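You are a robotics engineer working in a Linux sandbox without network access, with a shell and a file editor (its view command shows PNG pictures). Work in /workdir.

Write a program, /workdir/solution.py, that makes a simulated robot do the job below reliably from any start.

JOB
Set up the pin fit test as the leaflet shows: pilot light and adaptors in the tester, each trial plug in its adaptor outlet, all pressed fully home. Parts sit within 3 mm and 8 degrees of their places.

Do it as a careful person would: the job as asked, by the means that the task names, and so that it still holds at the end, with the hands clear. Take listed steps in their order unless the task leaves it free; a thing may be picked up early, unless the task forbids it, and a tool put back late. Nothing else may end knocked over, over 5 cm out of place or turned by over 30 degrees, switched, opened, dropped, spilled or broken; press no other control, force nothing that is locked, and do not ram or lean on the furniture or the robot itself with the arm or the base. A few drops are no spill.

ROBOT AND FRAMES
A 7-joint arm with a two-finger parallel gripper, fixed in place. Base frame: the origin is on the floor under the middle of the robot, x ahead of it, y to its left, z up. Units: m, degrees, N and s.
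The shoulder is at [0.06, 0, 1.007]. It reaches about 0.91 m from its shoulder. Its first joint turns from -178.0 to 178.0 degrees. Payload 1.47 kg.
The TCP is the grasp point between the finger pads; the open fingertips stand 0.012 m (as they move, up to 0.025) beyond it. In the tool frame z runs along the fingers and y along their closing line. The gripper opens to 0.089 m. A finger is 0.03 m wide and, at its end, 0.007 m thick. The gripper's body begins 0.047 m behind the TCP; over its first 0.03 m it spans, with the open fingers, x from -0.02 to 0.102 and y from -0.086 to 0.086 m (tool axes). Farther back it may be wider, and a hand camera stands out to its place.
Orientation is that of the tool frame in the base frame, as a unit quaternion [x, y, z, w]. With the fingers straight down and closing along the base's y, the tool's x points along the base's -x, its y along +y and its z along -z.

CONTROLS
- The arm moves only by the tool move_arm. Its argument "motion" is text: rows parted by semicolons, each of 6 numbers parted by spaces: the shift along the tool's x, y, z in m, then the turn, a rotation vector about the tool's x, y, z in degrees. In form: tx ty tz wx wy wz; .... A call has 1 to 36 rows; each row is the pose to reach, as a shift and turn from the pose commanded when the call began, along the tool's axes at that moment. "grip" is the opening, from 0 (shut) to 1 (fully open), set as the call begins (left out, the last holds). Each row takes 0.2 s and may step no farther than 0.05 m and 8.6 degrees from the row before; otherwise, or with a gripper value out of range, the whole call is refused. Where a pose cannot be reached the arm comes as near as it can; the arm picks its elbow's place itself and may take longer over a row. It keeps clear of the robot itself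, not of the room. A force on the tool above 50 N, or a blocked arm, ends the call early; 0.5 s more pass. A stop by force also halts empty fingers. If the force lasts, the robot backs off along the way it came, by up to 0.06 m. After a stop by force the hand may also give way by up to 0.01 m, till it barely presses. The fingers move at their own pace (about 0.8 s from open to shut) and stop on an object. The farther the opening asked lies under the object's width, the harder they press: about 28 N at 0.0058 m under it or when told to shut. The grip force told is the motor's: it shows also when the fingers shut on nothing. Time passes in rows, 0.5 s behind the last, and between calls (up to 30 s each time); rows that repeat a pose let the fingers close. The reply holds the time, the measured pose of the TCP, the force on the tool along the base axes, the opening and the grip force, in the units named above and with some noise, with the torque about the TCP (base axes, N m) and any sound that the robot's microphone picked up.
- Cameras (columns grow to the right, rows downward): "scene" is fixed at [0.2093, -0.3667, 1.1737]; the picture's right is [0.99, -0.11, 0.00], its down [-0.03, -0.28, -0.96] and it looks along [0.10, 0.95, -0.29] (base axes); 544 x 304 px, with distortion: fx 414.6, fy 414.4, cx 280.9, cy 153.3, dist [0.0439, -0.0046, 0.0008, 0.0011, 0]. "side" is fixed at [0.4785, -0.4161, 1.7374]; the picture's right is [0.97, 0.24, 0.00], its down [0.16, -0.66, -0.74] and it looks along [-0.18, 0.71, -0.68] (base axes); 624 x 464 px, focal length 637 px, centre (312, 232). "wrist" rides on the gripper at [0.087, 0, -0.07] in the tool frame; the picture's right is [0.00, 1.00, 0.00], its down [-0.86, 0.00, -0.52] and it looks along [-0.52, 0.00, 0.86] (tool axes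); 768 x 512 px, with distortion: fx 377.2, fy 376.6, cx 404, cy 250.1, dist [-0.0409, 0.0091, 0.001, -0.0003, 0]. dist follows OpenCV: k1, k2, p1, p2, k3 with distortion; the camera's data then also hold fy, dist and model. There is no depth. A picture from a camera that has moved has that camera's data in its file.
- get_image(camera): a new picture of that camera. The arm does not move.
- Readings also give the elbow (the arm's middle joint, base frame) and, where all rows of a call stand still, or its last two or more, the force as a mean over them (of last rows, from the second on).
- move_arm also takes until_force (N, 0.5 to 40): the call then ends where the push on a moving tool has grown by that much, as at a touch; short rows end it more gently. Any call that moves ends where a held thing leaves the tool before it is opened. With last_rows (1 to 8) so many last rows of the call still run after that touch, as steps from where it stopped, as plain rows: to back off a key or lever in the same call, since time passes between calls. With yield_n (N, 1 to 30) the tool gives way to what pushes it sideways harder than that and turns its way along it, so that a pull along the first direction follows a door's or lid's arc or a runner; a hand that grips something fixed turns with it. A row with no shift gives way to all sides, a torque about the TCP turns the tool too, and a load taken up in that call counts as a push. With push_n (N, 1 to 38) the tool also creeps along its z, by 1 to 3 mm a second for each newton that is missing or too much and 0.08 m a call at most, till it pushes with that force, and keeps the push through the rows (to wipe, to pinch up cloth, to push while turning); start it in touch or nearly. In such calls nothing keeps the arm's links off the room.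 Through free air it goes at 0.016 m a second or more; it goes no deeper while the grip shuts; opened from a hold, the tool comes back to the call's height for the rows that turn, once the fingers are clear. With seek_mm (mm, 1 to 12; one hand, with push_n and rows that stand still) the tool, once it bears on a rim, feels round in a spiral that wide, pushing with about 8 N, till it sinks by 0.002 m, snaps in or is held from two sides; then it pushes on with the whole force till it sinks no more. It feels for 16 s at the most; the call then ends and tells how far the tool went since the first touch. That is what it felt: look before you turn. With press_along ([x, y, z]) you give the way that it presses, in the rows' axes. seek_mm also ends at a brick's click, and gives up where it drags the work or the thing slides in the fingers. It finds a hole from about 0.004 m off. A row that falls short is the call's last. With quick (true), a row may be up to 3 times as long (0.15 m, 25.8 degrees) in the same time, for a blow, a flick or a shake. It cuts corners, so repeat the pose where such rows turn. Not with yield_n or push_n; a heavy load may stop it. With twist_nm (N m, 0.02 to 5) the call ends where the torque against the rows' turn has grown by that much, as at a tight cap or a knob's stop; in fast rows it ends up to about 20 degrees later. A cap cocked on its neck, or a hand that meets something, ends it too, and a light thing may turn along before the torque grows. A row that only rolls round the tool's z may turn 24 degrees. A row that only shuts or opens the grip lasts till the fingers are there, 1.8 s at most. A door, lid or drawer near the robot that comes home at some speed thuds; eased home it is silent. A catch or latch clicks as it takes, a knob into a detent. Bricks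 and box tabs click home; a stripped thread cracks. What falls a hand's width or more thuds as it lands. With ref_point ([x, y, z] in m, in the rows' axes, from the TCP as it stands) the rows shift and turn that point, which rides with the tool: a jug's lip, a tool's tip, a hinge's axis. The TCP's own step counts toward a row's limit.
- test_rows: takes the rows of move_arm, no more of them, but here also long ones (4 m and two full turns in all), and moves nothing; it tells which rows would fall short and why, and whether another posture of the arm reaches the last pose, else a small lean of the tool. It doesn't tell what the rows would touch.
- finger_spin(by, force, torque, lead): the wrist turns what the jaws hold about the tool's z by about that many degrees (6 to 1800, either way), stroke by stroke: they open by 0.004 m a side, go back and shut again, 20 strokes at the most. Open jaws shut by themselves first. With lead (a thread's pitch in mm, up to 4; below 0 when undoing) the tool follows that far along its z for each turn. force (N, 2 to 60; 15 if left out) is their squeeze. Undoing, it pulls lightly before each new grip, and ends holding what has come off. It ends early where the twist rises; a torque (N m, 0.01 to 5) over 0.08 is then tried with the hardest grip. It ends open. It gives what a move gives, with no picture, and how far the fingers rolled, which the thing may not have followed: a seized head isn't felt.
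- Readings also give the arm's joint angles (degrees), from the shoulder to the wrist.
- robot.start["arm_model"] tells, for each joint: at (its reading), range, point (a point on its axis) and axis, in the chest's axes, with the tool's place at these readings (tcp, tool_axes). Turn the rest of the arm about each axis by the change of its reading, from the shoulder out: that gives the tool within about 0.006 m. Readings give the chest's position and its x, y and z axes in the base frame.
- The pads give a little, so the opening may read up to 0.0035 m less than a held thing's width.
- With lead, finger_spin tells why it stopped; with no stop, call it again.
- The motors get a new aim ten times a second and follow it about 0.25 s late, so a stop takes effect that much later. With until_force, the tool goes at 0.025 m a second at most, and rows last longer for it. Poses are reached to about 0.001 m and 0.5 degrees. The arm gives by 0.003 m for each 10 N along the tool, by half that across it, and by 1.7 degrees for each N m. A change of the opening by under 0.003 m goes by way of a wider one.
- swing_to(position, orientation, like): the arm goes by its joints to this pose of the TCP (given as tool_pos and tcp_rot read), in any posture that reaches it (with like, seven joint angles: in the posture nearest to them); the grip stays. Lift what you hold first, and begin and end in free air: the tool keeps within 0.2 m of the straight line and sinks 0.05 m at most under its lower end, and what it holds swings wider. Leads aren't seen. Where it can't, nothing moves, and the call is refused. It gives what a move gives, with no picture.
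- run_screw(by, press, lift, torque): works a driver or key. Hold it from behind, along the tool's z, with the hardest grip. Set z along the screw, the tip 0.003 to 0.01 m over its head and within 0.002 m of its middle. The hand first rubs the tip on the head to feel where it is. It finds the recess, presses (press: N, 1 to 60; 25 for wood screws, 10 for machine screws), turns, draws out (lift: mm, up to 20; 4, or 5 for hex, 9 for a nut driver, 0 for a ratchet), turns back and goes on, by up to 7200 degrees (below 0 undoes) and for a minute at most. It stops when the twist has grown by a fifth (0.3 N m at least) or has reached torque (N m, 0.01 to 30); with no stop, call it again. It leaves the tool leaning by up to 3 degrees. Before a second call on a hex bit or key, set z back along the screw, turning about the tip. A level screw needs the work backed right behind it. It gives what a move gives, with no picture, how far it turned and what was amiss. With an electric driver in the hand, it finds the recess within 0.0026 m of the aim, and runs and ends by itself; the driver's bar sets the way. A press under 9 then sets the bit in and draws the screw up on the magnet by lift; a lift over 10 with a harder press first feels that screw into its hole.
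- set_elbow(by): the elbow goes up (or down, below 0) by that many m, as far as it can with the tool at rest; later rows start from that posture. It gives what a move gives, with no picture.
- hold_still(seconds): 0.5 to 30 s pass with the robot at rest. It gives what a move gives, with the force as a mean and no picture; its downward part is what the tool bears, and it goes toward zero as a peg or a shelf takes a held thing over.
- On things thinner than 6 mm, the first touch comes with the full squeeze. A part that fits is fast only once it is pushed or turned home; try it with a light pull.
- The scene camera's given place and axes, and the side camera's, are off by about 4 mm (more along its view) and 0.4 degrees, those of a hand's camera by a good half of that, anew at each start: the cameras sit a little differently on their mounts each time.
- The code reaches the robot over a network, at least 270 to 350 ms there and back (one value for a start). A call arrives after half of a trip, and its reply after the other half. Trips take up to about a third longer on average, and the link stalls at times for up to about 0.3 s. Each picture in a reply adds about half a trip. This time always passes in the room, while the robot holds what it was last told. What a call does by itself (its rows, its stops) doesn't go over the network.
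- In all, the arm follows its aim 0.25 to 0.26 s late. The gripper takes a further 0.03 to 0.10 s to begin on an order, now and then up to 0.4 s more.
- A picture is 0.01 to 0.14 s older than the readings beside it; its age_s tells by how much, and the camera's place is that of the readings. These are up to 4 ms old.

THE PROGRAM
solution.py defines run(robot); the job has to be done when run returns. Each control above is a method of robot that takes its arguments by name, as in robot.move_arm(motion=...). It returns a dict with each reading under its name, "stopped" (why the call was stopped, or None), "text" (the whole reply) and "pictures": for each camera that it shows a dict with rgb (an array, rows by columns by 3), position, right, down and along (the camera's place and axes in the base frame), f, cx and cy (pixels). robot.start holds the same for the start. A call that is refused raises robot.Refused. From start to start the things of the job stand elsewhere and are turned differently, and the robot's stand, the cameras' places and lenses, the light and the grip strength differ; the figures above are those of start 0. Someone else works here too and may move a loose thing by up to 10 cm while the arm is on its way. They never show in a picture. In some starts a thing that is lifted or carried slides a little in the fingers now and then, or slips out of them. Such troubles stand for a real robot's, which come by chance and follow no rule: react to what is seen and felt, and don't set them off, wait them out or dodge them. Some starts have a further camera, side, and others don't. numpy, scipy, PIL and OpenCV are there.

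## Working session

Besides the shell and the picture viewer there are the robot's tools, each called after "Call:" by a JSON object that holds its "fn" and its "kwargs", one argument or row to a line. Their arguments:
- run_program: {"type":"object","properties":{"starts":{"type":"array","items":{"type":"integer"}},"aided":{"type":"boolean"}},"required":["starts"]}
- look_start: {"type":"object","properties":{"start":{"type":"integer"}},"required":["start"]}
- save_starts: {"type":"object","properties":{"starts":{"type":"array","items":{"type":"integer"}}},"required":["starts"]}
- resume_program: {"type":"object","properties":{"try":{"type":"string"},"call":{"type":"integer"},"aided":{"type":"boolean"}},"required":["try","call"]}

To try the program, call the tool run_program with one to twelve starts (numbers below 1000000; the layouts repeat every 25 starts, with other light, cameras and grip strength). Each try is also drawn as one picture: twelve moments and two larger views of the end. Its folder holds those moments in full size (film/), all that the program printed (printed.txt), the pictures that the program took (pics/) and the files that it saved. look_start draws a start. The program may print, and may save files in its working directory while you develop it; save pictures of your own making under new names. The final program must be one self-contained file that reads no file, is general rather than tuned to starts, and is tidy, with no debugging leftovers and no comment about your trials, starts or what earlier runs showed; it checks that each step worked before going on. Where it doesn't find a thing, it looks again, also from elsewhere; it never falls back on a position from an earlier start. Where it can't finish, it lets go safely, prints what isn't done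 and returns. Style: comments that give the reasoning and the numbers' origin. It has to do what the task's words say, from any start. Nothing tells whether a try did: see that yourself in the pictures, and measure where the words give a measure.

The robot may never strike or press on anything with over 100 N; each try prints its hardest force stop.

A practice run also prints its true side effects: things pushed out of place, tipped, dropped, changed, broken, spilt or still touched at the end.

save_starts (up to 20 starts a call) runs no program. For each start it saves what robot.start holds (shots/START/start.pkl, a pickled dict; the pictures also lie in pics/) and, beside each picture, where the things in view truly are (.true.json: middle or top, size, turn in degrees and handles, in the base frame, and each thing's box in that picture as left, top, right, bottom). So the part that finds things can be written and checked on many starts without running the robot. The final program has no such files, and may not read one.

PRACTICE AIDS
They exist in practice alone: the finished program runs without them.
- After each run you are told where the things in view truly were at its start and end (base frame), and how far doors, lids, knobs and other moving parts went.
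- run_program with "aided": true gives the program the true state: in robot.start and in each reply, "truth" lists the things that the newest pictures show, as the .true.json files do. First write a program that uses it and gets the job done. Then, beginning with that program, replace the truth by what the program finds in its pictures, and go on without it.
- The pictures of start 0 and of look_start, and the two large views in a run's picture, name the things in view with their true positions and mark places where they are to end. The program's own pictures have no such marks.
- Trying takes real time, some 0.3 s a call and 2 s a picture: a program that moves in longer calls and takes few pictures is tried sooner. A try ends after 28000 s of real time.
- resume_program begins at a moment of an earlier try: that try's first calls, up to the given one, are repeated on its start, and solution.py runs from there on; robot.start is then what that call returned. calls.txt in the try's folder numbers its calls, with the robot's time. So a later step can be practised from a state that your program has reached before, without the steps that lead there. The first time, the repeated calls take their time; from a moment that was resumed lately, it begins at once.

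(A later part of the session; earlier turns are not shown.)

```bash
cd /workdir && cat src/75_plan.py src/25_kit.py
```

```text
# ---------------------------------------------------------------- planning holds

def opposite_faces(shape, axis, width):
    """Jaws across the body: (closing direction, width, points midway between its two faces)."""
    first, width = unit(np.cross(axis, [0.6, 0.0, 0.8])), width * MM
    plane = np.stack(np.meshgrid(*[np.arange(-39, 40, 1.5) * MM] * 2), -1).reshape(-1, 2) @ [first, np.cross(axis, first)]
    points = shape.middle + plane
    inside = [np.min([shape.depth(planes, points + side * (width / 2 - 0.3 * MM) * axis) for planes in shape.planes], 0) < 0
              for side in (-1, 1)]
    return axis, width, points[np.all(inside, 0)]


def end_to_end(shape):
    """Jaws on the top and on both blades' tips: good only for moving a part out of a corner."""
    # A plug's flat top lies steady even with one blade gripped, so its patch counts as wider than the tips are.
    spans = (-7, -1, 1, 7) if shape is PLUG else (-7, 7)
    return UP, shape.top + BLADE * MM, np.array([(x * MM, y * MM, (shape.top - BLADE * MM) / 2) for x in spans for y in (-2, 2)])


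class Holds:
    """The ways to hold a shape in some jaws, as tool frames in the part's frame.

    Holds of one family differ only in where the pads lie on the faces."""

    def __init__(self, shape, jaws, across):
        rows = []
        for axis, width, face in jaws:
            first = unit(np.cross(axis, UP if abs(axis[2]) < 0.5 else [1.0, 0, 0]))
            turns = np.array([np.c_[side * first, side * axis, np.cross(first, axis)] @ about("y", angle)
                              for side in (-1, 1) for angle in np.arange(0, 360, 7.5)])
            tips = np.array([(x, 0, z) for x in across for z in (-10, -6, -2, 1, 3, 5, 8, 11, 14, 18, 22)]) * MM
            frames = (pose(turns, face.mean(0))[:, None] @ pose(at=tips - [0, 0, fingertip(width)])).reshape(-1, 4, 4)
            family = np.repeat(np.arange(len(turns)), len(tips)) + 1000 * len(rows)
            patches = [self.patch(batch, face, width) for batch in np.split(frames, len(turns))]
            centre, spread, cover = (np.concatenate(column) for column in zip(*patches))
            # Friction resists pivoting by the patch's spread; the push home acts along the blades.
            lever = np.abs(np.cross(centre, UP) @ axis)
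            # Pads that end at the rim of a narrow face may slip off it.
            keep = np.nonzero((spread > 3.5 * MM) & (cover > 2.5 * MM))[0]
            # The boxes round the pilot light's body stand out from it by up to 1.7 mm.
            keep = keep[(fingers(width + 4 * MM).clearance(frames[keep], shape.solid) > 0)
                        & (palm(width).clearance(frames[keep], shape.solid) > 4 * MM)]
            flaw = (np.maximum(0, 7 * MM - spread) / (2.5 * MM) + np.maximum(0, 8 * MM - cover) / (4 * MM)
                    + 0.4 * lever / np.maximum(spread, MM) + 0.01 * np.abs(carry(inverse(frames), shape.middle)[:, 0]) / MM)
            # A hold on the blades' tips is a last resort; one square to the blades shows them best.
            flaw += 1.5 * (width > shape.top + MM and axis[2] > 0.5) + 0.5 * (np.abs(axis).max() < 0.99)
            rows.append((frames[keep], np.full(len(keep), width), family[keep], flaw[keep]))
        self.frames, self.width, self.family, self.flaw = (np.concatenate(column) for column in zip(*rows))

    @staticmethod
    def patch(frames, face, width):
        """Of the patch of a face that the pads cover: its centre, its spread, and how far it reaches up the pads."""
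        local = carry(inverse(frames), face)
        depth = fingertip(width) - local[..., 2]
        touch = (np.abs(local[..., 0]) < 14 * MM) & (depth > MM) & (depth < 39 * MM)
        count = np.maximum(touch.sum(1), 1)
        centre = touch @ face / count[:, None]
        spread = np.sqrt((touch * np.sum((face - centre[:, None]) ** 2, -1)).sum(1) / count)
        return centre, spread, np.where(touch, depth, 0).max(1)


@functools.cache
def holds_of(shape):
    x, y, z = np.eye(3)
    if shape is ADAPTOR:
        jaws = [opposite_faces(shape, axis, width) for axis, width in ((x, 35.9), (y, 65.8), (z, ADAPTOR_TOP))]
        return Holds(shape, jaws, range(-24, 25, 6))
    if shape is PILOT:
        jaws = [opposite_faces(shape, about("z", angle) @ x, 27.8) for angle in range(0, 180, 15)]
        return Holds(shape, jaws + [end_to_end(shape)], range(-10, 11, 5))
    return Holds(shape, [opposite_faces(shape, x, 27.3), opposite_faces(shape, y, 15.7), end_to_end(shape)], range(-16, 17, 4))


def way_out(tools):
    """The steepest direction in which open fingers slide off what stands between them."""
    closing = tools[..., :3, 1]
    return unit(UP - closing[..., 2:] * closing)


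@dataclasses.dataclass
class Stop:
    """The hand where it takes or leaves a part."""
    kind: str           # what the part is in or on: "outlet", "hole" or "ground"
    place: np.ndarray   # of the part
    hold: np.ndarray    # the tool in the part's frame
    width: float        # of the part between the pads
    opening: float      # of the fingers round the part
    tool: np.ndarray
    out: np.ndarray     # where the open fingers have slid off the part
    above: np.ndarray   # straight over `tool`, higher than any loose part
    joints: np.ndarray  # the posture there


class Planner:
    """Chooses the hold for one part, and halts on the way if no one hold will do.

    Costs rank the choices: 0 is ideal, and each tight clearance, small patch or awkward posture adds about 1."""

    SHORTS = np.array([0, 2, 4, 6]) * MM  # the hand may stop that far short in an outlet: the blades are in by 9 mm then

    def __init__(self, arm, shape, kit, fixed, loose, bold=False):
        self.arm, self.shape, self.kit, self.fixed, self.loose = arm, shape, kit, fixed, loose
        self.holds = holds_of(shape)
        # A part's place is known to 0.6 mm. The hand keeps twice that from all things, and the open fingers
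        # four times that from the part; a bold plan counts on the finger boxes being 1.5 mm too thick.
        self.least, self.spare = (0.2 * MM, 1.6 * MM) if bold else (1.2 * MM, 2.5 * MM)

    def room(self, tools, width, spare):
        """Room round the hand. Loose parts get 1.5 mm more, as they topple, and the palm 4 mm more."""
        jaws = fingers(width + 2 * spare, width)
        room = jaws.clearance(tools, self.fixed, 8 * MM)
        i = np.nonzero(room > 0)[0]
        room[i] = np.minimum(room[i], jaws.clearance(tools[i], self.loose, 10 * MM) - 1.5 * MM)
        i = np.nonzero(room > 0)[0]
        room[i] = np.minimum(room[i], palm(width + 2 * spare).clearance(tools[i], self.fixed + self.loose, 12 * MM) - 4 * MM)
        return room

    def rate(self, place, among, shorts=(0,), margin=0.0):
        """What each hold costs with the part at a place."""
        holds, tools = self.holds, place @ self.holds.frames
        cost = np.full(len(tools), np.inf)
        among = among & (tools[:, 2, 2] < -0.1) & (np.abs(tools[:, 2, 1]) < 0.85)
        for width, short in itertools.product(np.unique(holds.width[among]), shorts):
            i = np.nonzero(among & (holds.width == width) & np.isinf(cost))[0]
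            room = self.room(shifted(tools[i], short * UP), width, self.spare) - margin
            i, room = i[room > self.least], room[room > self.least]
            cost[i] = np.maximum(0, 4.5 * MM - room) / (4 * MM) + short / (8 * MM)
        # One hold of each family stands for all of it in the test of reach.
        free = np.nonzero(np.isfinite(cost))[0]
        free = free[np.argsort(cost[free] + holds.flaw[free])]
        _, first, member = np.unique(holds.family[free], return_index=True, return_inverse=True)
        cost[free] += 0.7 * self.arm.kin.solve(tools[free[first]])[1][member]
        return cost

    def rate_outlet(self, place, among):
        """As rate, for plugging in. An upright hand pushes straightest.

        The camera should see the pilot light's blades, and a plug's side: from its top, a plug's tilt doesn't show."""
        cost = self.rate(place, among, self.SHORTS) + 1.2 * (1 + self.holds.frames[:, 2, 2]) + 0.5 * self.holds.flaw
        slant = angle_between(carry(self.holds.frames, CAMERA_SEAT) - self.shape.middle * (self.shape is PLUG), UP)
        return cost + np.maximum(0, {PILOT: 65, PLUG: 32, ADAPTOR: 0}[self.shape] - slant) / 20

    def stop(self, kind, place, hold, width):
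        """Work out one hold at one place in full; None if the arm or the way out doesn't allow it."""
        tools = shifted(place @ hold, self.SHORTS[:1 if kind == "ground" else None, None] * UP)
        tools = tools[self.room(tools, width, self.spare) > self.least]
        if not len(tools) or tools[0, 2, 2] > -0.05:
            return None
        tool, solid = tools[0], self.shape.solid.at(inverse(hold))
        lowest = (hand(width + 14 * MM) + solid).at(tool).corners()[:, 2].min()
        # 65 mm take a plug's blades over its neighbour.
        above = shifted(tool, max(0.065, self.kit[2, 3] + CEILING * MM + 0.01 - lowest) * UP)
        out = shifted(tool, 0.04 * way_out(tool))
        joints, strain = self.arm.kin.solve(tool)
        raised, reached = self.arm.kin.follow(np.array([out, above]), np.repeat(joints, 2, 0))
        if not (np.isfinite(strain[0]) and reached.all() and np.isfinite(self.arm.kin.strain(raised)).all()):
            return None
        if self.arm.room(joints, Boxes(), self.fixed + self.loose)[0] < 0.01:
            return None
        # The fingers open as wide as they can without coming nearer to anything than they have to.
        path = np.concatenate([np.linspace(tool, out, 7), np.linspace(out, above, 5)[1:]])
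        rooms = {spare: self.room(path, width, spare).min() for spare in (7 * MM, 5.5 * MM, 4 * MM, self.spare)}
        spare = max(rooms, key=lambda spare: min(rooms[spare], spare - MM))
        own = min(palm(width).clearance(path, solid.at(tool)).min() - 3 * MM,
                  fingers(width + 2 * spare).clearance(path[6:], solid.at(tool)).min() - MM)
        if rooms[spare] < 0.5 * self.least or own < 0:
            return None
        return Stop(kind, place, hold, width, width + 2 * spare, tool, out, above, raised[1])

    def waysides(self, now):
        """Where a part can wait to be taken anew: lying on a free patch of the board, or upright in a rest's hole."""
        if self.shape is ADAPTOR:
            lying = [about("y", 90), about("y", -90), about("x", 180)]
        elif self.shape is PLUG:
            lying = about("x", 90) @ about("z", np.arange(0, 360, 90))
        else:
            lying = [about("x", 90) @ about("z", np.degrees(np.arctan2(now[2, 0], now[2, 1])))]
        # The strip in front of the tester, and the gap between the tester and an adaptor's rest.
        patches = [(x, y) for x in range(15, 136, 15) for y in (-115, -100, -85)], [(133, y) for y in (-60, -30, 0)]
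        places = []
        for patch, side, rot, yaw in itertools.product(patches, (-1, 1), lying, range(0, 360, 30)):
            foot = np.r_[(rot @ self.shape.middle)[:2], (self.shape.skin @ rot[2]).min()]
            poses = self.kit @ pose(about("z", yaw), np.array([(side * x, y, BOARD_Z) for x, y in patch]) * MM) @ pose(rot, -foot)
            room = self.shape.solid.clearance(poses, RAISED.at(self.kit) + self.loose, 0.05)
            if room.max() > 6 * MM:
                places.append(("ground", poses[room.argmax()]))
        for (x, y), turn in itertools.product(REST_HOLES, (0, 180)):
            place = self.kit @ pose(about("z", turn), np.array([x, y, REST_Z]) * MM)
            if RAISED.at(self.kit).gap_to_points(carry(place, self.shape.middle * [1, 1, 0])) < MM:  # its weight is on the rest
                places.append(("hole", place))
        return [(kind, place) for kind, place in places
                if self.shape.solid.clearance(place, self.loose)[0] > 6 * MM and unlike(self.shape, place, now) > 0.015]

    @staticmethod
    def few(cost, count=1200):
        """An even sample of the holds that cost at most 3 more than the best."""
        good = np.nonzero(cost < cost.min() + 3)[0]
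        return np.isin(np.arange(len(cost)), np.random.default_rng(0).permutation(good)[:count])

    def toll(self, kind):
        """The cost of a halt, by hold: a leaning hand enters a hole badly, and a lying pilot light rolls."""
        lean = 1 + self.holds.frames[:, 2, 2]
        return {"outlet": 0 * lean, "hole": 1.5 + 0.6 * lean, "ground": 1.5 + 0 * lean + (self.shape is PILOT)}[kind]

    def cheapest_way(self, places, costs, ends):
        """Up to three moves from the first place to one of the ends: (their cost, the first hold's family, their stops).

        `costs` are by place and hold, and only hopes: each way is worked out in full, and what fails is struck off."""
        used = np.nonzero(np.isfinite(costs).sum(0) > 1)[0]
        holds, costs, tolls = self.holds, np.array(costs)[:, used], np.array([self.toll(kind)[used] for kind, _ in places])
        tolls[0], failed = np.inf, set()

        @functools.cache
        def worked_out(at, i, taking):
            stop = self.stop("ground" if taking else places[at][0], places[at][1], holds.frames[used[i]], holds.width[used[i]])
            if stop is None:
                # Two failures speak against the whole family.
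                family = holds.family[used[i]]
                costs[at, holds.family[used] == family if (at, family) in failed else i] = np.inf
                failed.add((at, family))
            return stop

        for _ in range(150 if len(used) else 0):
            rest, choices = np.where(ends, 0, np.inf), []  # what is still to pay from each place
            for _ in range(3):
                onward = costs + tolls + rest[:, None]
                total = costs + holds.flaw[used] + onward.min(0)
                choices.insert(0, (total.argmin(1), onward.argmin(0)))
                rest = np.where(ends, 0, total.min(1))
            if np.isinf(rest[0]):
                break
            at, visits = 0, []
            for best_hold, best_place in choices:
                if not ends[at]:
                    visits += [(at, best_hold[at], True), (best_place[best_hold[at]], best_hold[at], False)]
                    at = visits[-1][0]
            if all(worked_out(*visit) for visit in visits):
                return rest[0], holds.family[used[visits[0][1]]], [worked_out(*visit) for visit in visits]
        return np.inf, None, None

    def plan(self, start, goals, shunned=()):
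        """The way to one of the goals, or with none just to a free place: (the first hold's family, the stops), or None.

        A straight move is taken unless it is poor (a cost over 3.5) and a way with halts is cheaper."""
        flaw, anyhow = self.holds.flaw, np.ones(len(self.holds.flaw), bool)
        taking = self.rate(start, anyhow) + 2 * np.sum(self.holds.family[:, None] == np.array(shunned), 1)
        places, ends = [("ground", start)] + [("outlet", goal) for goal in goals], [False] + [True] * len(goals)
        ways = [self.cheapest_way(places, [taking] + [self.rate_outlet(goal, np.isfinite(taking)) for goal in goals], ends)]
        if ways[0][0] > 3.5 and np.isfinite(taking).any():
            costs, halts = [taking] + [self.rate_outlet(goal, anyhow) for goal in goals], self.waysides(start)
            sample = np.any([self.few(cost + flaw) for cost in costs] + [self.few(flaw) & bool(goals)], 0)
            # A part lands about 1.5 mm off the place where it is left.
            costs += [self.rate(place, sample, margin=1.5 * MM) for _, place in halts]
            ways.append(self.cheapest_way(places + halts, costs, ends + [not goals] * len(halts)))
        cost, *way = min(ways, key=lambda way: way[0])
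        return way if np.isfinite(cost) else None


# ---------------------------------------------------------------- the hand and the kit, in mm

FULL_GAP = 88.9 * MM
CAMERA_SEAT = np.array([87, 0, -70]) * MM


def fingertip(gap):
    """How far the fingertips stand beyond the TCP: they swing on 55 mm links, from 12 mm (open) to 25 mm."""
    lean = 35.5 * MM - (FULL_GAP - gap) / 2
    return np.sqrt((55 * MM) ** 2 - lean ** 2) - 30 * MM


def mirrored(*ranges):
    return [(x0, x1, side * y0, side * y1, z0, z1) for x0, x1, y0, y1, z0, z1 in ranges for side in (-1, 1)]


def fingers(gap, closing_to=None):
    """The fingers in the tool's frame; with `closing_to`, all that they sweep on the way to that gap."""
    inner, outer = (closing_to or gap) / 2 / MM, gap / 2 / MM
    tip, back = fingertip(closing_to or gap) / MM, fingertip(gap) / MM
    return Boxes.spanning(*mirrored((-15, 15, inner, outer + 8.5, back - 42, tip),         # pad
                                    (-11, 11, inner + 7, outer + 15, back - 45, tip - 12),  # its back plate
                                    (-20, 20, inner + 1, outer + 20, -60, tip - 39)))       # its joint


def palm(gap):
    """The rest of the hand: outer links, body, wrist, and the camera on its stalk."""
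    half, tip = gap / 2 / MM, fingertip(gap) / MM
    return Boxes.spanning(*mirrored((-10, 10, half + 10, half + 31, -60, tip - 47),
                                    (-10, 10, half + 10, min(half + 50, 87), -95, tip - 57)),
                          (-24, 24, -53, 53, -77, -47), (-39, 39, -53, 53, -150, -77), (-46, 46, -46, 46, -300, -150),
                          (68, 108, -17, 17, -105, -61), (30, 90, -7, 7, -133, -90))


def hand(gap):
    return fingers(gap) + palm(gap)


# The kit's frame: origin in the middle of the tester's top, x to the right as one reads the
# leaflet, y towards the leaflet, z up. Tester, rests and leaflet stand on or against the work board.
TABLE_Z, BOARD_Z, REST_Z = -48.3, -36.3, -18.3
RESTS = [(-214, -166, -41, 35), (166, 214, -41, 35), (-247, -137, -119, -91), (128, 238, -119, -91), (-20, 20, -137, -103)]
REST_HOLES = [(-190, -20), (190, -20), (-225, -105), (-160, -105), (150, -105), (215, -105), (0, -120)]
PLATES = [(-87, -45, -37, 35), (-21, 21, -37, 1), (45, 87, -37, 35)]  # white, on the tester's top
OUTLET_Y, OUTLET_STEP, PIN_HALF_SPAN = -18, 66, 6.35
TESTER = Boxes.spanning((-100, 100, -50, 46, -40, 0))
RAISED = TESTER + Boxes.spanning(*[(*rest, -40, REST_Z) for rest in RESTS])
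BOARD, TABLE = Boxes.spanning((-260, 260, -155, 55, -60, BOARD_Z)), Boxes.spanning((-600, 295, -192, 400, -90, TABLE_Z))
GROUND = RAISED + BOARD + Boxes.spanning((-1500, 1500, -260, 900, -200, TABLE_Z))
PACKS = Boxes.spanning((-412, -348, -128, 55, -60, TABLE_Z + 20))  # three small packs lie in a row left of the board
HOLES = Boxes.spanning(*[(x - 9, x + 9, y - 5, y + 5, BOARD_Z, REST_Z + 1) for x, y in REST_HOLES],
                       *[(x - 15, x + 15, OUTLET_Y - 11, OUTLET_Y + 11, -18, 1) for x in (-OUTLET_STEP, 0, OUTLET_STEP)])
LEAFLET_PLANE, LEAFLET_ENDS = pose(about("x", 60), np.array([0, 52, TABLE_Z]) * MM), (-168, 255)
LEAFLET = Boxes.spanning((*LEAFLET_ENDS, -4, 308, -6, 1)).at(LEAFLET_PLANE)
# The hand stays in front of the leaflet's back and near the board: what stands farther off isn't known.
FENCE = Boxes.spanning((500, 900, -260, 900, -200, 500), (-1500, 900, 290, 900, -200, 500))
# A loose part may be moved at any time, so the hand travels over the height of the tallest, an adaptor on end.
CEILING = BOARD_Z + 68
ANY_PARTS = Boxes.spanning((-1500, 1500, -260, 900, -200, CEILING))
```

```bash
cd /workdir && cat src/80_scene.py src/70_eye.py
```

```text
# ---------------------------------------------------------------- knowing where things are

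@dataclasses.dataclass(eq=False)
class Part:
    name: str
    colour: str
    shape: Shape
    host: "Part"              # the adaptor that it plugs into; None for the tester
    outlet: tuple             # mm, in the host's frame
    place: np.ndarray = None  # None while it is not known
    last: np.ndarray = None   # where its middle was last known to be
    merit: float = 0.0        # of the fit that gave the place
    home: bool = False
    alarms: int = 0           # how often it seemed to have been moved
    shunned: tuple = ()       # families of holds that failed on it

    def middle(self):
        return carry(self.place, self.shape.middle)

    def put(self, place):
        self.place = place
        self.last = self.last if place is None else self.middle()


def leaflet_steps():
    """The parts in the leaflet's order. The adaptors' bodies point to the leaflet, so their second outlets are the far ones."""
    white = Part("white adaptor", "white", ADAPTOR, None, (-OUTLET_STEP, OUTLET_Y, 0))
    black = Part("black adaptor", "black", ADAPTOR, None, (OUTLET_STEP, OUTLET_Y, 0))
    far, near = (0, ADAPTOR_PITCH, ADAPTOR_TOP), (0, 0, ADAPTOR_TOP)
    return [Part("pilot light", "orange", PILOT, None, (0, OUTLET_Y, 0)), white, black,
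            Part("blue plug", "blue", PLUG, white, far), Part("green plug", "green", PLUG, black, far),
            Part("yellow plug", "yellow", PLUG, white, near), Part("red plug", "red", PLUG, black, near)]


def firmness(axes, weights):
    """A stiffness for refine: weights along and about three axes. A whole outline in one view weighs about 75."""
    both = np.kron(np.diag([1, 0.015]), axes)  # a turn counts by the way of a point 15 mm out
    return both @ np.diag(weights) @ both.T


def bodies(parts):
    return sum((part.shape.body.at(part.place) for part in parts if part.place is not None), Boxes())


class Scene:
    """What is known of the kit and the parts, and the looking that keeps it up to date."""

    # (x, y) in the kit's frame in mm; the camera's heading and rise as seen from there; its distance.
    SURVEY = [((0, -18), -90, 55, 0.24), ((0, -18), 180, 55, 0.24), ((-280, -70), -135, 55, 0.28), ((-250, 20), 170, 65, 0.28),
              ((-280, -70), 90, 75, 0.28), ((-230, -50), -40, 55, 0.28), ((0, -120), 90, 70, 0.26), ((0, -18), 0, 55, 0.24),
              ((210, -80), -150, 55, 0.28), ((250, -70), 100, 70, 0.28), ((250, -70), -45, 55, 0.28)]

    def __init__(self, arm):
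        self.arm, self.eye, self.kit, self.parts = arm, Eye(arm), None, leaflet_steps()
        self.tester = None  # its own frame: at first the kit's, but it can slide on the board
        self.leaflet = None
        self.recent = []    # the last close pictures
        self.survey_turns = itertools.cycle((40, -50, 90, -20, 140, -100))  # each search is made from new viewpoints

    def others(self, part):
        return [other for other in self.parts if other is not part]

    def fixed(self, but=None):
        return ((GROUND + PACKS + FENCE).at(self.kit) + self.leaflet + TESTER.at(self.tester)
                + bodies(part for part in self.others(but) if part.home))

    def loose(self, but=None):
        parts = [part for part in self.others(but) if not part.home and part.place is not None]
        return sum((part.shape.solid.at(part.place) for part in parts), Boxes())

    def airspace(self):
        """All that a travelling arm keeps clear of."""
        return (FENCE + ANY_PARTS).at(self.kit) + self.leaflet + bodies(self.parts)

    def hiders(self, but):
        return RAISED.at(self.kit) + self.leaflet + bodies(self.others(but))

    def goals(self, part):
        """A plug and the pilot light have like blades, and fit either way round."""
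        goal = (self.tester if part.host is None else part.host.place) @ pose(at=np.array(part.outlet) * MM)
        return [goal] if part.shape is ADAPTOR else [goal, goal @ pose(about("z", 180))]

    def nearest_goal(self, part, place):
        return min(self.goals(part), key=lambda goal: turn_between(goal, place))

    def look_from(self, target, heading, rise, span):
        wish = self.kit[:3, :3] @ bearing(heading, rise)
        return self.eye.look(target, span, lambda sides: angle_between(sides, wish) / 12, self.airspace(), self.leaflet)

    def survey(self, turn=0):
        """Pictures of the whole work place; `turn` moves every viewpoint round by so many degrees."""
        views = [self.look_from(carry(self.kit, np.r_[place, -20] * MM), heading + turn, rise, span)
                 for place, heading, rise, span in self.SURVEY]
        return [view for view in views if view is not None]

    def sightings(self):
        """Rough frames of the tester: from the first pictures, then from higher up, with the arm turned to either side."""
        pictures = self.arm.robot.start["pictures"].values()
        yield from sorted((spot_tester(View(picture)) for picture in pictures), key=lambda found: -found[0])
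        first = np.array(self.arm.robot.start["joint angles"])
        for turn in (0, -35, 35, 70, -70):
            for joints in (np.r_[self.arm.joints[0], -25, 0, 95, 0, 70, 0], np.r_[first[0] + turn, -25, 0, 95, 0, 70, 0]):
                self.arm.swing(self.arm.kin.chain(joints[None])[0][0], joints)
            yield spot_tester(self.eye.snap())

    def set_kit(self, kit, shifts=(-0.05, 0.05)):
        """Until the leaflet has been measured, it counts as standing 5 cm to either side."""
        self.kit = self.tester = kit
        self.leaflet = sum((LEAFLET.at(kit @ pose(at=(shift, 0, 0))) for shift in shifts), Boxes())

    def find_tester(self):
        """Fix the kit's frame and the camera's seat; returns the pictures taken for that."""
        self.arm.open_to(FULL_GAP)
        # The tester's pattern scores about 0.8, and other things under 0.5; its plates have some 150 edge points a picture.
        for score, rough in self.sightings():
            if score < 0.5:
                continue
            self.set_kit(rough)
            view = self.look_from(rough[:3, 3], -90, 60, 0.3)
            score, rough = spot_tester(view) if view is not None else (0, None)
            if score < 0.5:
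                continue
            kit, _, count = fit_tester([view], rough, self.eye.slip, free_camera=False)
            print("tester", round(score, 2), count)  # DEBUG
            if count > 60:
                self.set_kit(kit)
                views = [view] + self.survey()
                kit, self.eye.slip, _ = fit_tester(views, kit, self.eye.slip)
                self.eye.balance(views, kit)
                self.eye.find_fingers(views)
                self.set_kit(kit, [leaflet_shift(views, kit)])
                print("tester", count, len(views), leaflet_shift(views, kit))  # DEBUG
                return views
        raise Trouble("the tester was not found")

    def follow_tester(self, views, hiders=Boxes()):
        """Take up a slide of the tester, and of all that is home in it. One picture of its plates gives that to 0.4 mm."""
        frame, _, count = fit_tester(views, self.tester, self.eye.slip, free_camera=False, hiders=hiders + bodies(self.parts))
        seen = inverse(self.tester) @ frame
        slide = pose(about("z", np.degrees(np.arctan2(seen[1, 0], seen[0, 0]))), seen[:3, 3] * [1, 1, 0])
        print("   tester", count, (seen[:3, 3] / MM).round(1), np.degrees(spin_vector(slide[:3, :3]))[2].round(1))  # DEBUG
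        way = np.linalg.norm(slide[:3, 3]) + OUTLET_STEP * MM * abs(slide[1, 0])  # of the outer outlets
        # With few edge points in sight, as past a held part, the fit strays by up to 90 mm over their number.
        if count >= 18 and abs(seen[2, 3]) < 2 * MM and max(1.3, 90 / count) * MM < way < 12 * MM:
            move = self.tester @ slide @ inverse(self.tester)
            self.tester = move @ self.tester
            for part in self.parts:
                if part.home:
                    part.put(move @ part.place)

    def see_tester(self):
        """Two pictures of the tester and all that is in it."""
        views = [self.look_from(carry(self.tester, [0, 0, 0.03]), heading, 42, 0.24) for heading in (-130, -50)]
        views = [view for view in views if view is not None]
        if views:
            self.follow_tester(views)
        return views

    def accept(self, part, score, place):
        # True fits have a merit of 0.45 to 0.7, chance fits of under 0.3. White is also the colour of plates,
        # leaflet and glare, so chance fits reach higher there.
        if score < (0.42 if part.colour == "white" else 0.32):
            return False
        part.put(place)
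        part.merit = score
        return True

    def close_views(self, part, centre, count, views=()):
        """More close pictures of a place, from well different sides; low ones show the blades under the pilot light."""
        views = list(views)

        def dislike(sides):
            cost = np.abs(np.degrees(np.arcsin(sides[:, 2])) - (28 if part.shape is PILOT else 45)) / 12
            return cost + sum(np.maximum(0, 75 - angle_between(sides, view.eye - centre)) / 15 for view in views)

        for _ in range(count):
            view = self.eye.look(centre, 0.175, dislike, self.airspace(), self.hiders(part))
            if view is not None:
                views.append(view)
        return views

    def inspect(self, part, centre):
        """Look closely for the part at a place; tells whether it is there. A doubtful fit gets a third picture."""
        self.recent = self.close_views(part, centre, 2)
        score, place = fit_near(part.shape, part.colour, self.recent, centre, self.kit, self.hiders(part))
        if score > 0.2 and (score < 0.45 or part.shape is PILOT):
            centre = carry(place, part.shape.middle)
            self.recent = self.close_views(part, centre, 1, self.recent)
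            score, place = fit_near(part.shape, part.colour, self.recent, centre, self.kit, self.hiders(part))
        if part.shape is ADAPTOR and score > 0.2:
            place = self.find_blades(part, place)
        return self.accept(part, score, place)

    def find_blades(self, part, place):
        """Only its blades tell an adaptor's two ends apart. If under 15 pixels of edge decide that, look from their side."""
        def dislike(sides):
            return 8 * np.maximum(sides @ place[:3, 2], 0) + 3 * np.abs(sides @ place[:3, 1]) + 3 * np.maximum(sides @ last, 0)

        views, centre, last = list(self.recent), carry(place, part.shape.middle), np.zeros(3)
        for looks in range(3):
            place, lead = pick_twin(part.shape, part.colour, views, place, self.kit, self.hiders(part))
            print("   twin lead", round(float(lead), 1))  # DEBUG
            view = self.eye.look(centre, 0.175, dislike, self.airspace(), self.hiders(part)) if lead < 15 and looks < 2 else None
            if view is None:
                break
            views.append(view)
            last = unit(view.eye - centre)
        return place

    def candidates(self, part, views):
        """Fits of the part where the views show its colour, the best first: (merit, pose, middle)."""
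        fits, count = [], 7 if part.colour == "black" else 3  # shadows and cloth give black many false spots
        for _, centre in spot(part.shape, part.colour, views, self.kit, bodies(self.others(part)), count):
            score, place = fit_near(part.shape, part.colour, views, centre, self.kit, self.hiders(part))
            fits.append((score, place, centre if score < 0.2 else carry(place, part.shape.middle)))
            if score > 0.47:
                break
        return sorted(fits, key=lambda fit: -fit[0])

    def take_stock(self, views):
        """The plugs and the pilot light come first: they are the easiest to tell, and then don't lure the adaptors' fits."""
        for part in sorted(self.parts, key=lambda part: part.shape is ADAPTOR):
            for score, place, centre in self.candidates(part, views)[:1]:
                if not self.accept(part, score, place):
                    self.inspect(part, centre)

    def locate(self, part):
        """Get the part's place from close pictures: where it was, else round there, else anywhere."""
        if part.place is not None and self.inspect(part, part.middle()):
            return True
        part.put(None)
        if part.last is not None:
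            print(f"looking round for the {part.name}")
            ground = np.r_[part.last[:2], self.kit[2, 3] - 0.02]
            views = [self.look_from(ground, heading, 62, 0.27) for heading in (-150, -30, 90)]
            fits = self.candidates(part, [view for view in views if view is not None])
            if fits and self.inspect(part, fits[0][2]):
                return True
        for turn in itertools.islice(self.survey_turns, 2):
            print(f"looking everywhere for the {part.name}")
            if any(self.inspect(part, centre) for _, _, centre in self.candidates(part, self.survey(turn))[:3]):
                return True
        return False

    def presence(self, part, views):
        """The best merit of the part within a millimetre or two of its place, of the views that show that place from near."""
        hiders, scores, firm = self.hiders(part), [], firmness(np.eye(3), [10] * 6)
        for view in views:
            if np.linalg.norm(view.eye - part.middle()) < 0.3 and share_in_sight(view, part.middle(), 0.012, hiders) > 0.7:
                near = refine(part.shape, part.colour, [view], part.place[None], (2, 1.5), hiders, stiffness=firm)
                scores.append(merit(part.shape, part.colour, [view], near, hiders)[0])
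        return max(scores, default=None)

    def missing(self, views):
        """The loose parts that the views show to have left their places; one that keeps seeming so is just hard to see."""
        scores = {part: self.presence(part, views)
                  for part in self.parts if not part.home and part.place is not None and part.alarms < 3}
        print("   presence", [(part.colour, round(float(score), 2), round(float(part.merit), 2)) for part, score in scores.items() if score is not None])  # DEBUG
        gone = [part for part, score in scores.items() if score is not None and score < 0.45 * part.merit]
        for part in gone:
            print(f"the {part.name} may have been moved")
            part.alarms += 1
        return gone

    def see_in_hand(self, part, hold, view):
        """The hold as a picture shows it. The pads centre and square the part, but it can slide and pivot between them."""
        view.clear[:] = 1
        shape, hiders, expected = part.shape, fingers(self.arm.gap + 3 * MM).at(view.tool), view.tool @ inverse(hold)
        pad = pose(at=(0, 0, fingertip(self.arm.gap) - 0.008))
        # Along the line of sight one picture tells little, so the guesses spread only across it.
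        sight = unit(pad[:3, 3] - self.eye.seat[:3, 3])

        def fits(ways, turns, reaches, weights):
            slides = np.array([(*np.cross(sight, [0, way * MM, 0]), 0, np.radians(turn), 0) for way in ways for turn in turns])
            guesses = view.tool @ nudged(pad, slides) @ inverse(pad) @ inverse(hold)
            poses = refine(shape, part.colour, [view], guesses, reaches, hiders, 100, firmness(view.tool[:3, :3], weights))
            score = merit(shape, part.colour, [view], poses, hiders)
            if shape is PLUG:  # its top alone makes a good fit, even where a side shows beyond it
                score *= 1 - spill(shape, part.colour, view, poses, hiders)
            return poses, score

        poses, score = fits((0, -3, 3, -6, 6, -10, 10, -15, 15), (0, -7, 7, -14, 14, -22, 22, -32, 32),
                            (3, 2.5, 2, 1.5, 1), [3, 40, 3, 300, 3, 300])
        best = np.argmax(score - 0.012 * unlike(shape, poses, expected) / MM)
        place = poses[best]
        if score[best] < 0.45:
            # A part that hangs by a corner sits askew and may have swung far round; only a clearly better fit shows that.
            poses, wider = fits(range(-20, 21, 5), range(-84, 85, 12), (5, 4, 3, 3, 2, 1.5, 1), [1, 20, 1, 10, 1, 10])
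            place = poses[wider.argmax()] if wider.max() > max(score[best] + 0.15, 0.45) else place
            print("   wider", wider.max().round(2), "taken" * int(wider.max() > max(score[best] + 0.15, 0.45)))  # DEBUG
        if shape is PILOT:
            # Only the blades tell how the round body is turned; their edges count in pixels, against a mild doubt of large turns.
            turns = np.arange(-24, 25.0)
            twins = place @ pose(about("z", turns))
            share, seen = support(shape, part.colour, [view], twins, hiders, (PIN,), 80)
            place = twins[np.argmax((share * seen)[:, 0] - 0.02 * turns ** 2)]
        print("   in hand", score[best].round(2), score[0].round(2), ((inverse(view.tool) @ (place - expected))[:3, 3] / MM).round(1), np.degrees(spin_vector(view.tool[:3, :3].T @ place[:3, :3] @ expected[:3, :3].T @ view.tool[:3, :3])).round(1))  # DEBUG
        return inverse(place) @ view.tool

    def see_seated(self, part):
        """Take up how a seated adaptor is turned: its blades have a degree or two of play, and the far outlet is 34 mm out."""
        views = self.close_views(part, part.middle(), 2)
        if views:
            flat = firmness(self.kit[:3, :3], [40, 40, 3000, 3000, 3000, 10])
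            seen = refine(part.shape, part.colour, views, part.place[None], (2, 1.5, 1), self.hiders(part), stiffness=flat)[0]
            print("   seated", ((inverse(part.place) @ seen)[:3, 3] / MM).round(1), np.degrees(spin_vector((inverse(part.place) @ seen)[:3, :3])).round(1))  # DEBUG
            part.put(seen)


# ---------------------------------------------------------------- looking

DOWNWARD = np.diag([-1.0, 1.0, -1.0])


def leaning(leans, headings, rolls):
    """Tool orientations: pointing down, rolled about its z, then leant towards each heading."""
    tips = [(0, 0)] + [(lean, heading) for lean in leans for heading in headings]
    return np.array([about("z", heading) @ about("y", -lean) @ about("z", roll) @ DOWNWARD
                     for lean, heading in tips for roll in rolls])


def bearing(heading, rise):
    return about("z", heading) @ about("y", -rise) @ [1.0, 0.0, 0.0]


class Eye:
    """The hand's camera: where to put it, and pictures with its seat on the hand corrected."""

    TURNS = leaning((15, 30, 45), range(0, 360, 30), range(0, 360, 30))
    # Things are looked at 12 degrees off the picture's middle, where the fingers never cover them.
    RAY = np.array([-np.sin(np.radians(19)), 0, np.cos(np.radians(19))])

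    def __init__(self, arm):
        self.arm, self.slip, self.gain, self.pairs = arm, np.eye(4), None, []
        camera = camera_frame(arm.robot.start["pictures"]["wrist"])
        self.seat = pose((inverse(arm.tool) @ camera)[:3, :3], CAMERA_SEAT)
        self.compare(camera)

    def compare(self, camera):
        """The camera's given places agree with one another to 0.2 mm, but tool_pos strays from them by up to 3 mm: fit that."""
        self.pairs.append((self.arm.reading, camera))
        readings, cameras = (np.array(column) for column in zip(*self.pairs))
        slope = np.concatenate([np.broadcast_to(np.eye(3), (len(readings), 3, 3)), readings[:, :3, :3]], 2).reshape(-1, 6)
        misses = (cameras @ inverse(self.seat) - readings)[:, :3, 3].ravel()
        self.arm.bias = np.linalg.solve(slope.T @ slope + 0.01 * np.eye(6), slope.T @ misses)

    def balance(self, views, kit):
        """Even out the camera's exposure and colour cast, by the plain parts of the tester's outer plates."""
        points = carry(kit, np.array([(side * x, y, 0) for side in (-1, 1) for x in (57, 66, 75) for y in (0, 10, 20, 28)]) * MM)
        whites = np.concatenate([sample(view.raw, view.project(points))[view.sees(view.project(points))] for view in views])
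        self.gain = WHITE / np.maximum(np.median(whites, 0), 30)
        for view in views:
            view.gain = self.gain

    def find_fingers(self, views):
        """Correct the camera's seat by where the open fingers show: in the mean of many pictures they stand dark on grey."""
        view, mean = views[0], np.mean([view.rgb.mean(-1) for view in views], 0, dtype=np.float32)
        # The outer sides and the ends of both fingers, on the face that is turned to the camera.
        marks = ([((15, side * 53.05, z), (0, side, 0)) for side in (-1, 1) for z in range(-1, 10)]
                 + [((15, side * y, 12.45), (0, 0, 1)) for side in (-1, 1) for y in np.arange(48.5, 52, 0.5)])
        points, outward = (np.array(column, float) for column in zip(*marks))
        points, shift = points * MM, np.zeros(3)
        ray = points - carry(inverse(view.tool), view.eye)
        slope = outward - np.outer(np.sum(outward * ray, 1) / ray[:, 0], [1, 0, 0])
        for reach in (3 * MM, 1.5 * MM):
            places = np.linspace(-reach, reach, 41)
            profile = sample(mean, view.project(carry(view.tool, (points + shift)[:, None] + places[:, None] * outward[:, None])))
            offset, _ = peak(ndimage.gaussian_filter1d(profile, 6 * MM / reach, order=1), places)
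            step = np.linalg.lstsq(slope, offset, rcond=None)[0]
            shift += step
        print("fingers", (shift / MM).round(2), np.std(offset - slope @ step).round(5))  # DEBUG
        if np.std(offset - slope @ step) < 0.4 * MM:
            self.seat = pose(at=-shift) @ self.seat

    def view_of(self, picture, gap):
        view = View(picture, camera_frame(picture) @ inverse(self.seat), self.gain)
        view.mount(self.slip)
        in_sight = fingers(gap) + Boxes(palm(gap).frames[:4], palm(gap).halves[:4])
        for corners in view.project(in_sight.at(view.tool).corners()).reshape(-1, 8, 2):
            cv2.fillConvexPoly(view.clear, cv2.convexHull(np.round(corners).astype(np.int32)), 0)
        return view

    def snap(self):
        # The arm creeps on for some tenths of a second, and a picture is older than its readings.
        self.arm.wait(1)
        picture = self.arm.robot.get_image(camera="wrist")["pictures"]["wrist"]
        self.compare(camera_frame(picture))
        return self.view_of(picture, self.arm.gap)

    def look(self, target, span, dislike, obstacles, hiders):
        """Take a picture of a point from `span` away, or as much farther as the hand needs.

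        dislike(directions from the point) rates the choices. Returns None if the arm can take none."""
        towards, boxes = -self.TURNS @ self.RAY, hand(self.arm.gap)
        spans = span + np.array([0, 0.012, 0.025, 0.04, 0.06, 0.09])
        tools = pose(self.TURNS, target + spans[:, None, None] * towards - self.TURNS @ self.seat[:3, 3])
        clear = boxes.clearance(tools, obstacles).reshape(len(spans), -1) > 0.013
        tools, spans = tools[clear.argmax(0), np.arange(len(towards))], spans[clear.argmax(0)]
        cost = dislike(towards) + 3 * hiders.hide(target, target + spans[:, None] * towards) + (spans - span) / 0.03
        free = np.nonzero(clear.any(0))[0]
        free = free[np.argsort(cost[free])[:200]]
        joints, strain = self.arm.kin.solve(tools[free])
        cost = cost[free] + 0.6 * strain + np.abs(joints - self.arm.joints).max(1) / 250
        for i in np.argsort(cost)[:6]:
            if np.isfinite(cost[i]) and self.arm.room(joints[i:i + 1], boxes, obstacles)[0] > 0.012:
                try:
                    self.arm.travel(tools[free[i]], joints[i], boxes, obstacles)
                    return self.snap()
                except NoWay:
                    continue
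        return None
```

```bash
cd /workdir && awk '$2>130 && $2<900' runs/020_start2001/calls.txt | grep -n -v swing_to | awk '{printf "%s %s %s; ", $1,$2,substr($4,1,5)}' | sed 's/[0-9]*://g' | fold -w 4000; echo; ls runs/020_start2001/pics | grep png | head -120 | tr '\n' ' '; cat runs/020_start2001/pics/$(ls runs/020_start2001/pics | grep json | sed -n 30p)
```

```text
52 134.5 move_; 54 138.2 move_; 55 138.5 get_i; 56 140.3 move_; 68 154.1 move_; 69 155.3 move_; 84 174.2 move_; 85 174.6 get_i; 87 178.6 move_; 99 192.3 move_; 100 194.0 move_; 101 195.3 move_; 110 206.3 move_; 111 206.7 get_i; 114 212.1 move_; 115 212.5 get_i; 117 217.7 move_; 118 218.1 get_i; 119 239.4 move_; 124 247.3 move_; 125 247.7 get_i; 126 249.6 move_; 137 262.1 move_; 138 263.4 move_; 151 279.9 move_; 152 280.2 get_i; 154 284.1 move_; 163 294.4 move_; 164 296.2 move_; 165 297.8 move_; 166 299.5 move_; 167 301.2 move_; 168 302.9 move_; 169 304.7 move_; 170 306.3 move_; 171 308.0 move_; 172 309.7 move_; 173 311.4 move_; 174 313.1 move_; 175 330.5 move_; 176 332.2 move_; 177 333.8 move_; 178 335.5 move_; 179 337.1 move_; 185 344.0 move_; 186 344.3 get_i; 188 348.1 move_; 198 359.6 move_; 199 361.2 move_; 200 362.9 move_; 201 364.6 move_; 202 366.3 move_; 203 367.9 move_; 204 385.2 move_; 205 386.9 move_; 206 388.6 move_; 207 390.2 move_; 213 397.1 move_; 214 397.5 get_i; 216 402.0 move_; 225 412.4 move_; 226 414.1 move_; 227 415.8 move_; 228 417.5 move_; 229 419.2 move_; 230 420.9 move_; 231 422.5 move_; 232 424.2 move_; 233 425.9 move_; 234 427.6 move_; 235 444.9 move_; 236 446.7 move_; 237 448.3 move_; 238 450.0 move_; 244 458.0 move_; 245 458.3 get_i; 247 462.6 move_; 256 473.0 move_; 257 474.6 move_; 258 476.3 move_; 259 478.0 move_; 260 479.7 move_; 261 481.3 move_; 262 483.0 move_; 263 484.7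 move_; 264 486.4 move_; 265 499.1 move_; 266 500.8 move_; 267 502.5 move_; 268 504.2 move_; 269 505.9 move_; 270 507.6 move_; 271 509.2 move_; 272 510.9 move_; 273 512.5 move_; 274 514.2 move_; 275 515.5 move_; 284 527.2 move_; 285 527.6 get_i; 288 533.4 move_; 289 533.7 get_i; 292 542.2 move_; 293 542.5 get_i; 295 546.9 move_; 296 547.3 get_i; 298 551.8 move_; 299 552.2 get_i; 302 560.3 move_; 303 560.7 get_i; 308 569.6 move_; 309 570.0 get_i; 312 578.2 move_; 313 578.6 get_i; 315 584.4 move_; 316 584.8 get_i; 319 590.4 move_; 320 590.7 get_i; 322 596.2 move_; 323 596.5 get_i; 325 600.3 move_; 326 600.7 get_i; 328 604.8 move_; 329 605.1 get_i; 331 609.4 move_; 332 609.8 get_i; 334 614.4 move_; 335 614.7 get_i; 337 619.7 move_; 338 620.1 get_i; 340 624.6 move_; 341 625.0 get_i; 343 630.1 move_; 344 630.5 get_i; 346 634.7 move_; 347 635.1 get_i; 349 639.4 move_; 350 639.8 get_i; 352 643.2 move_; 353 643.6 get_i; 355 647.3 move_; 356 647.6 get_i; 358 652.4 move_; 359 652.7 get_i; 361 658.1 move_; 362 658.5 get_i; 364 663.3 move_; 365 663.6 get_i; 367 667.5 move_; 368 667.9 get_i; 370 675.8 move_; 371 676.2 get_i; 373 680.8 move_; 374 681.2 get_i; 376 684.6 move_; 377 685.0 get_i; 379 689.6 move_; 380 690.0 get_i; 382 693.7 move_; 383 694.1 get_i; 385 699.0 move_; 386 699.3 get_i; 388 703.7 move_; 389 704.1 get_i; 391 708.1 move_; 392 708.5 get_i; 394 714.5 move_; 395 714.9 get_i; 397 719.2 move_; 398 719.7 get_i; 400 725.2 move_; 401 725.6 get_i; 402 754.4 move_; 404 758.9 move_; 405 759.2 get_i; 406 761.1 move_; 418 776.1 move_; 419 777.4 move_; 436 798.8 move_; 437 799.2 get_i; 439 803.6 move_; 450 816.2 move_; 451 817.9 move_; 452 819.5 move_; 453 821.2 move_; 454 822.9 move_; 455 824.6 move_; 456 826.2 move_; 457 827.9 move_; 458 829.6 move_; 459 831.3 move_; 460 832.9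 move_; 461 834.2 move_; 467 841.6 move_; 470 847.0 move_; 476 853.9 move_; 477 855.6 move_; 478 857.2 move_; 479 858.9 move_; 480 860.6 move_; 481 862.3 move_; 482 864.0 move_; 483 865.7 move_; 484 867.4 move_; 485 869.1 move_; 486 870.7 move_; 487 872.4 move_; 488 874.1 move_; 489 875.8 move_; 494 882.6 move_; 495 883.0 get_i; 498 888.8 move_; 499 889.1 get_i; 500 898.1 move_; 
000_scene.png 000_side.png 000_wrist.png 006_wrist.png 010_wrist.png 014_wrist.png 018_wrist.png 021_wrist.png 025_wrist.png 029_wrist.png 032_wrist.png 036_wrist.png 041_wrist.png 045_wrist.png 049_wrist.png 054_wrist.png 061_wrist.png 065_wrist.png 070_wrist.png 1000_wrist.png 1003_wrist.png 1007_wrist.png 1010_wrist.png 1014_wrist.png 1018_wrist.png 1022_wrist.png 1026_wrist.png 104_wrist.png 1056_wrist.png 1083_wrist.png 1087_wrist.png 1092_wrist.png 1128_wrist.png 1191_wrist.png 1195_wrist.png 1200_wrist.png 1225_wrist.png 1260_wrist.png 1264_wrist.png 1268_wrist.png 1296_wrist.png 133_wrist.png 1358_wrist.png 1361_wrist.png 1364_wrist.png 1367_wrist.png 1370_wrist.png 1373_wrist.png 1376_wrist.png 1379_wrist.png 1382_wrist.png 1386_wrist.png 1389_wrist.png 138_wrist.png 1392_wrist.png 1395_wrist.png 1398_wrist.png 1401_wrist.png 1404_wrist.png 1407_wrist.png 1410_wrist.png 1413_wrist.png 1416_wrist.png 1419_wrist.png 141_wrist.png 1422_wrist.png 1425_wrist.png 1428_wrist.png 1431_wrist.png 1434_wrist.png 1437_wrist.png 1440_wrist.png 1443_wrist.png 1447_wrist.png 1450_wrist.png 1453_wrist.png 1458_wrist.png 1461_wrist.png 1465_wrist.png 1468_wrist.png 1471_wrist.png 1474_wrist.png 1477_wrist.png 1480_wrist.png 1483_wrist.png 1486_wrist.png 1489_wrist.png 1492_wrist.png 1495_wrist.png 1498_wrist.png 149_wrist.png 1501_wrist.png 1505_wrist.png 1508_wrist.png 1511_wrist.png 1514_wrist.png 1517_wrist.png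 1520_wrist.png 1523_wrist.png 1526_wrist.png 1530_wrist.png 1533_wrist.png 1536_wrist.png 1539_wrist.png 1542_wrist.png 178_wrist.png 215_wrist.png 246_wrist.png 279_wrist.png 322_wrist.png 326_wrist.png 330_wrist.png 333_wrist.png 336_wrist.png 341_wrist.png 347_wrist.png 351_wrist.png 354_wrist.png 359_wrist.png 362_wrist.png {"position": [0.5713, 0.2692, 0.8928], "right": [1.0, -0.0003, 0.0022], "down": [-0.0021, -0.4828, 0.8757], "along": [0.0007, -0.8757, -0.4828], "f": 377.2, "cx": 404.0, "cy": 250.1, "fy": 376.6, "dist": [-0.0409, 0.0091, 0.001, -0.0003, 0], "model": "radial", "age_s": 0.025}
```

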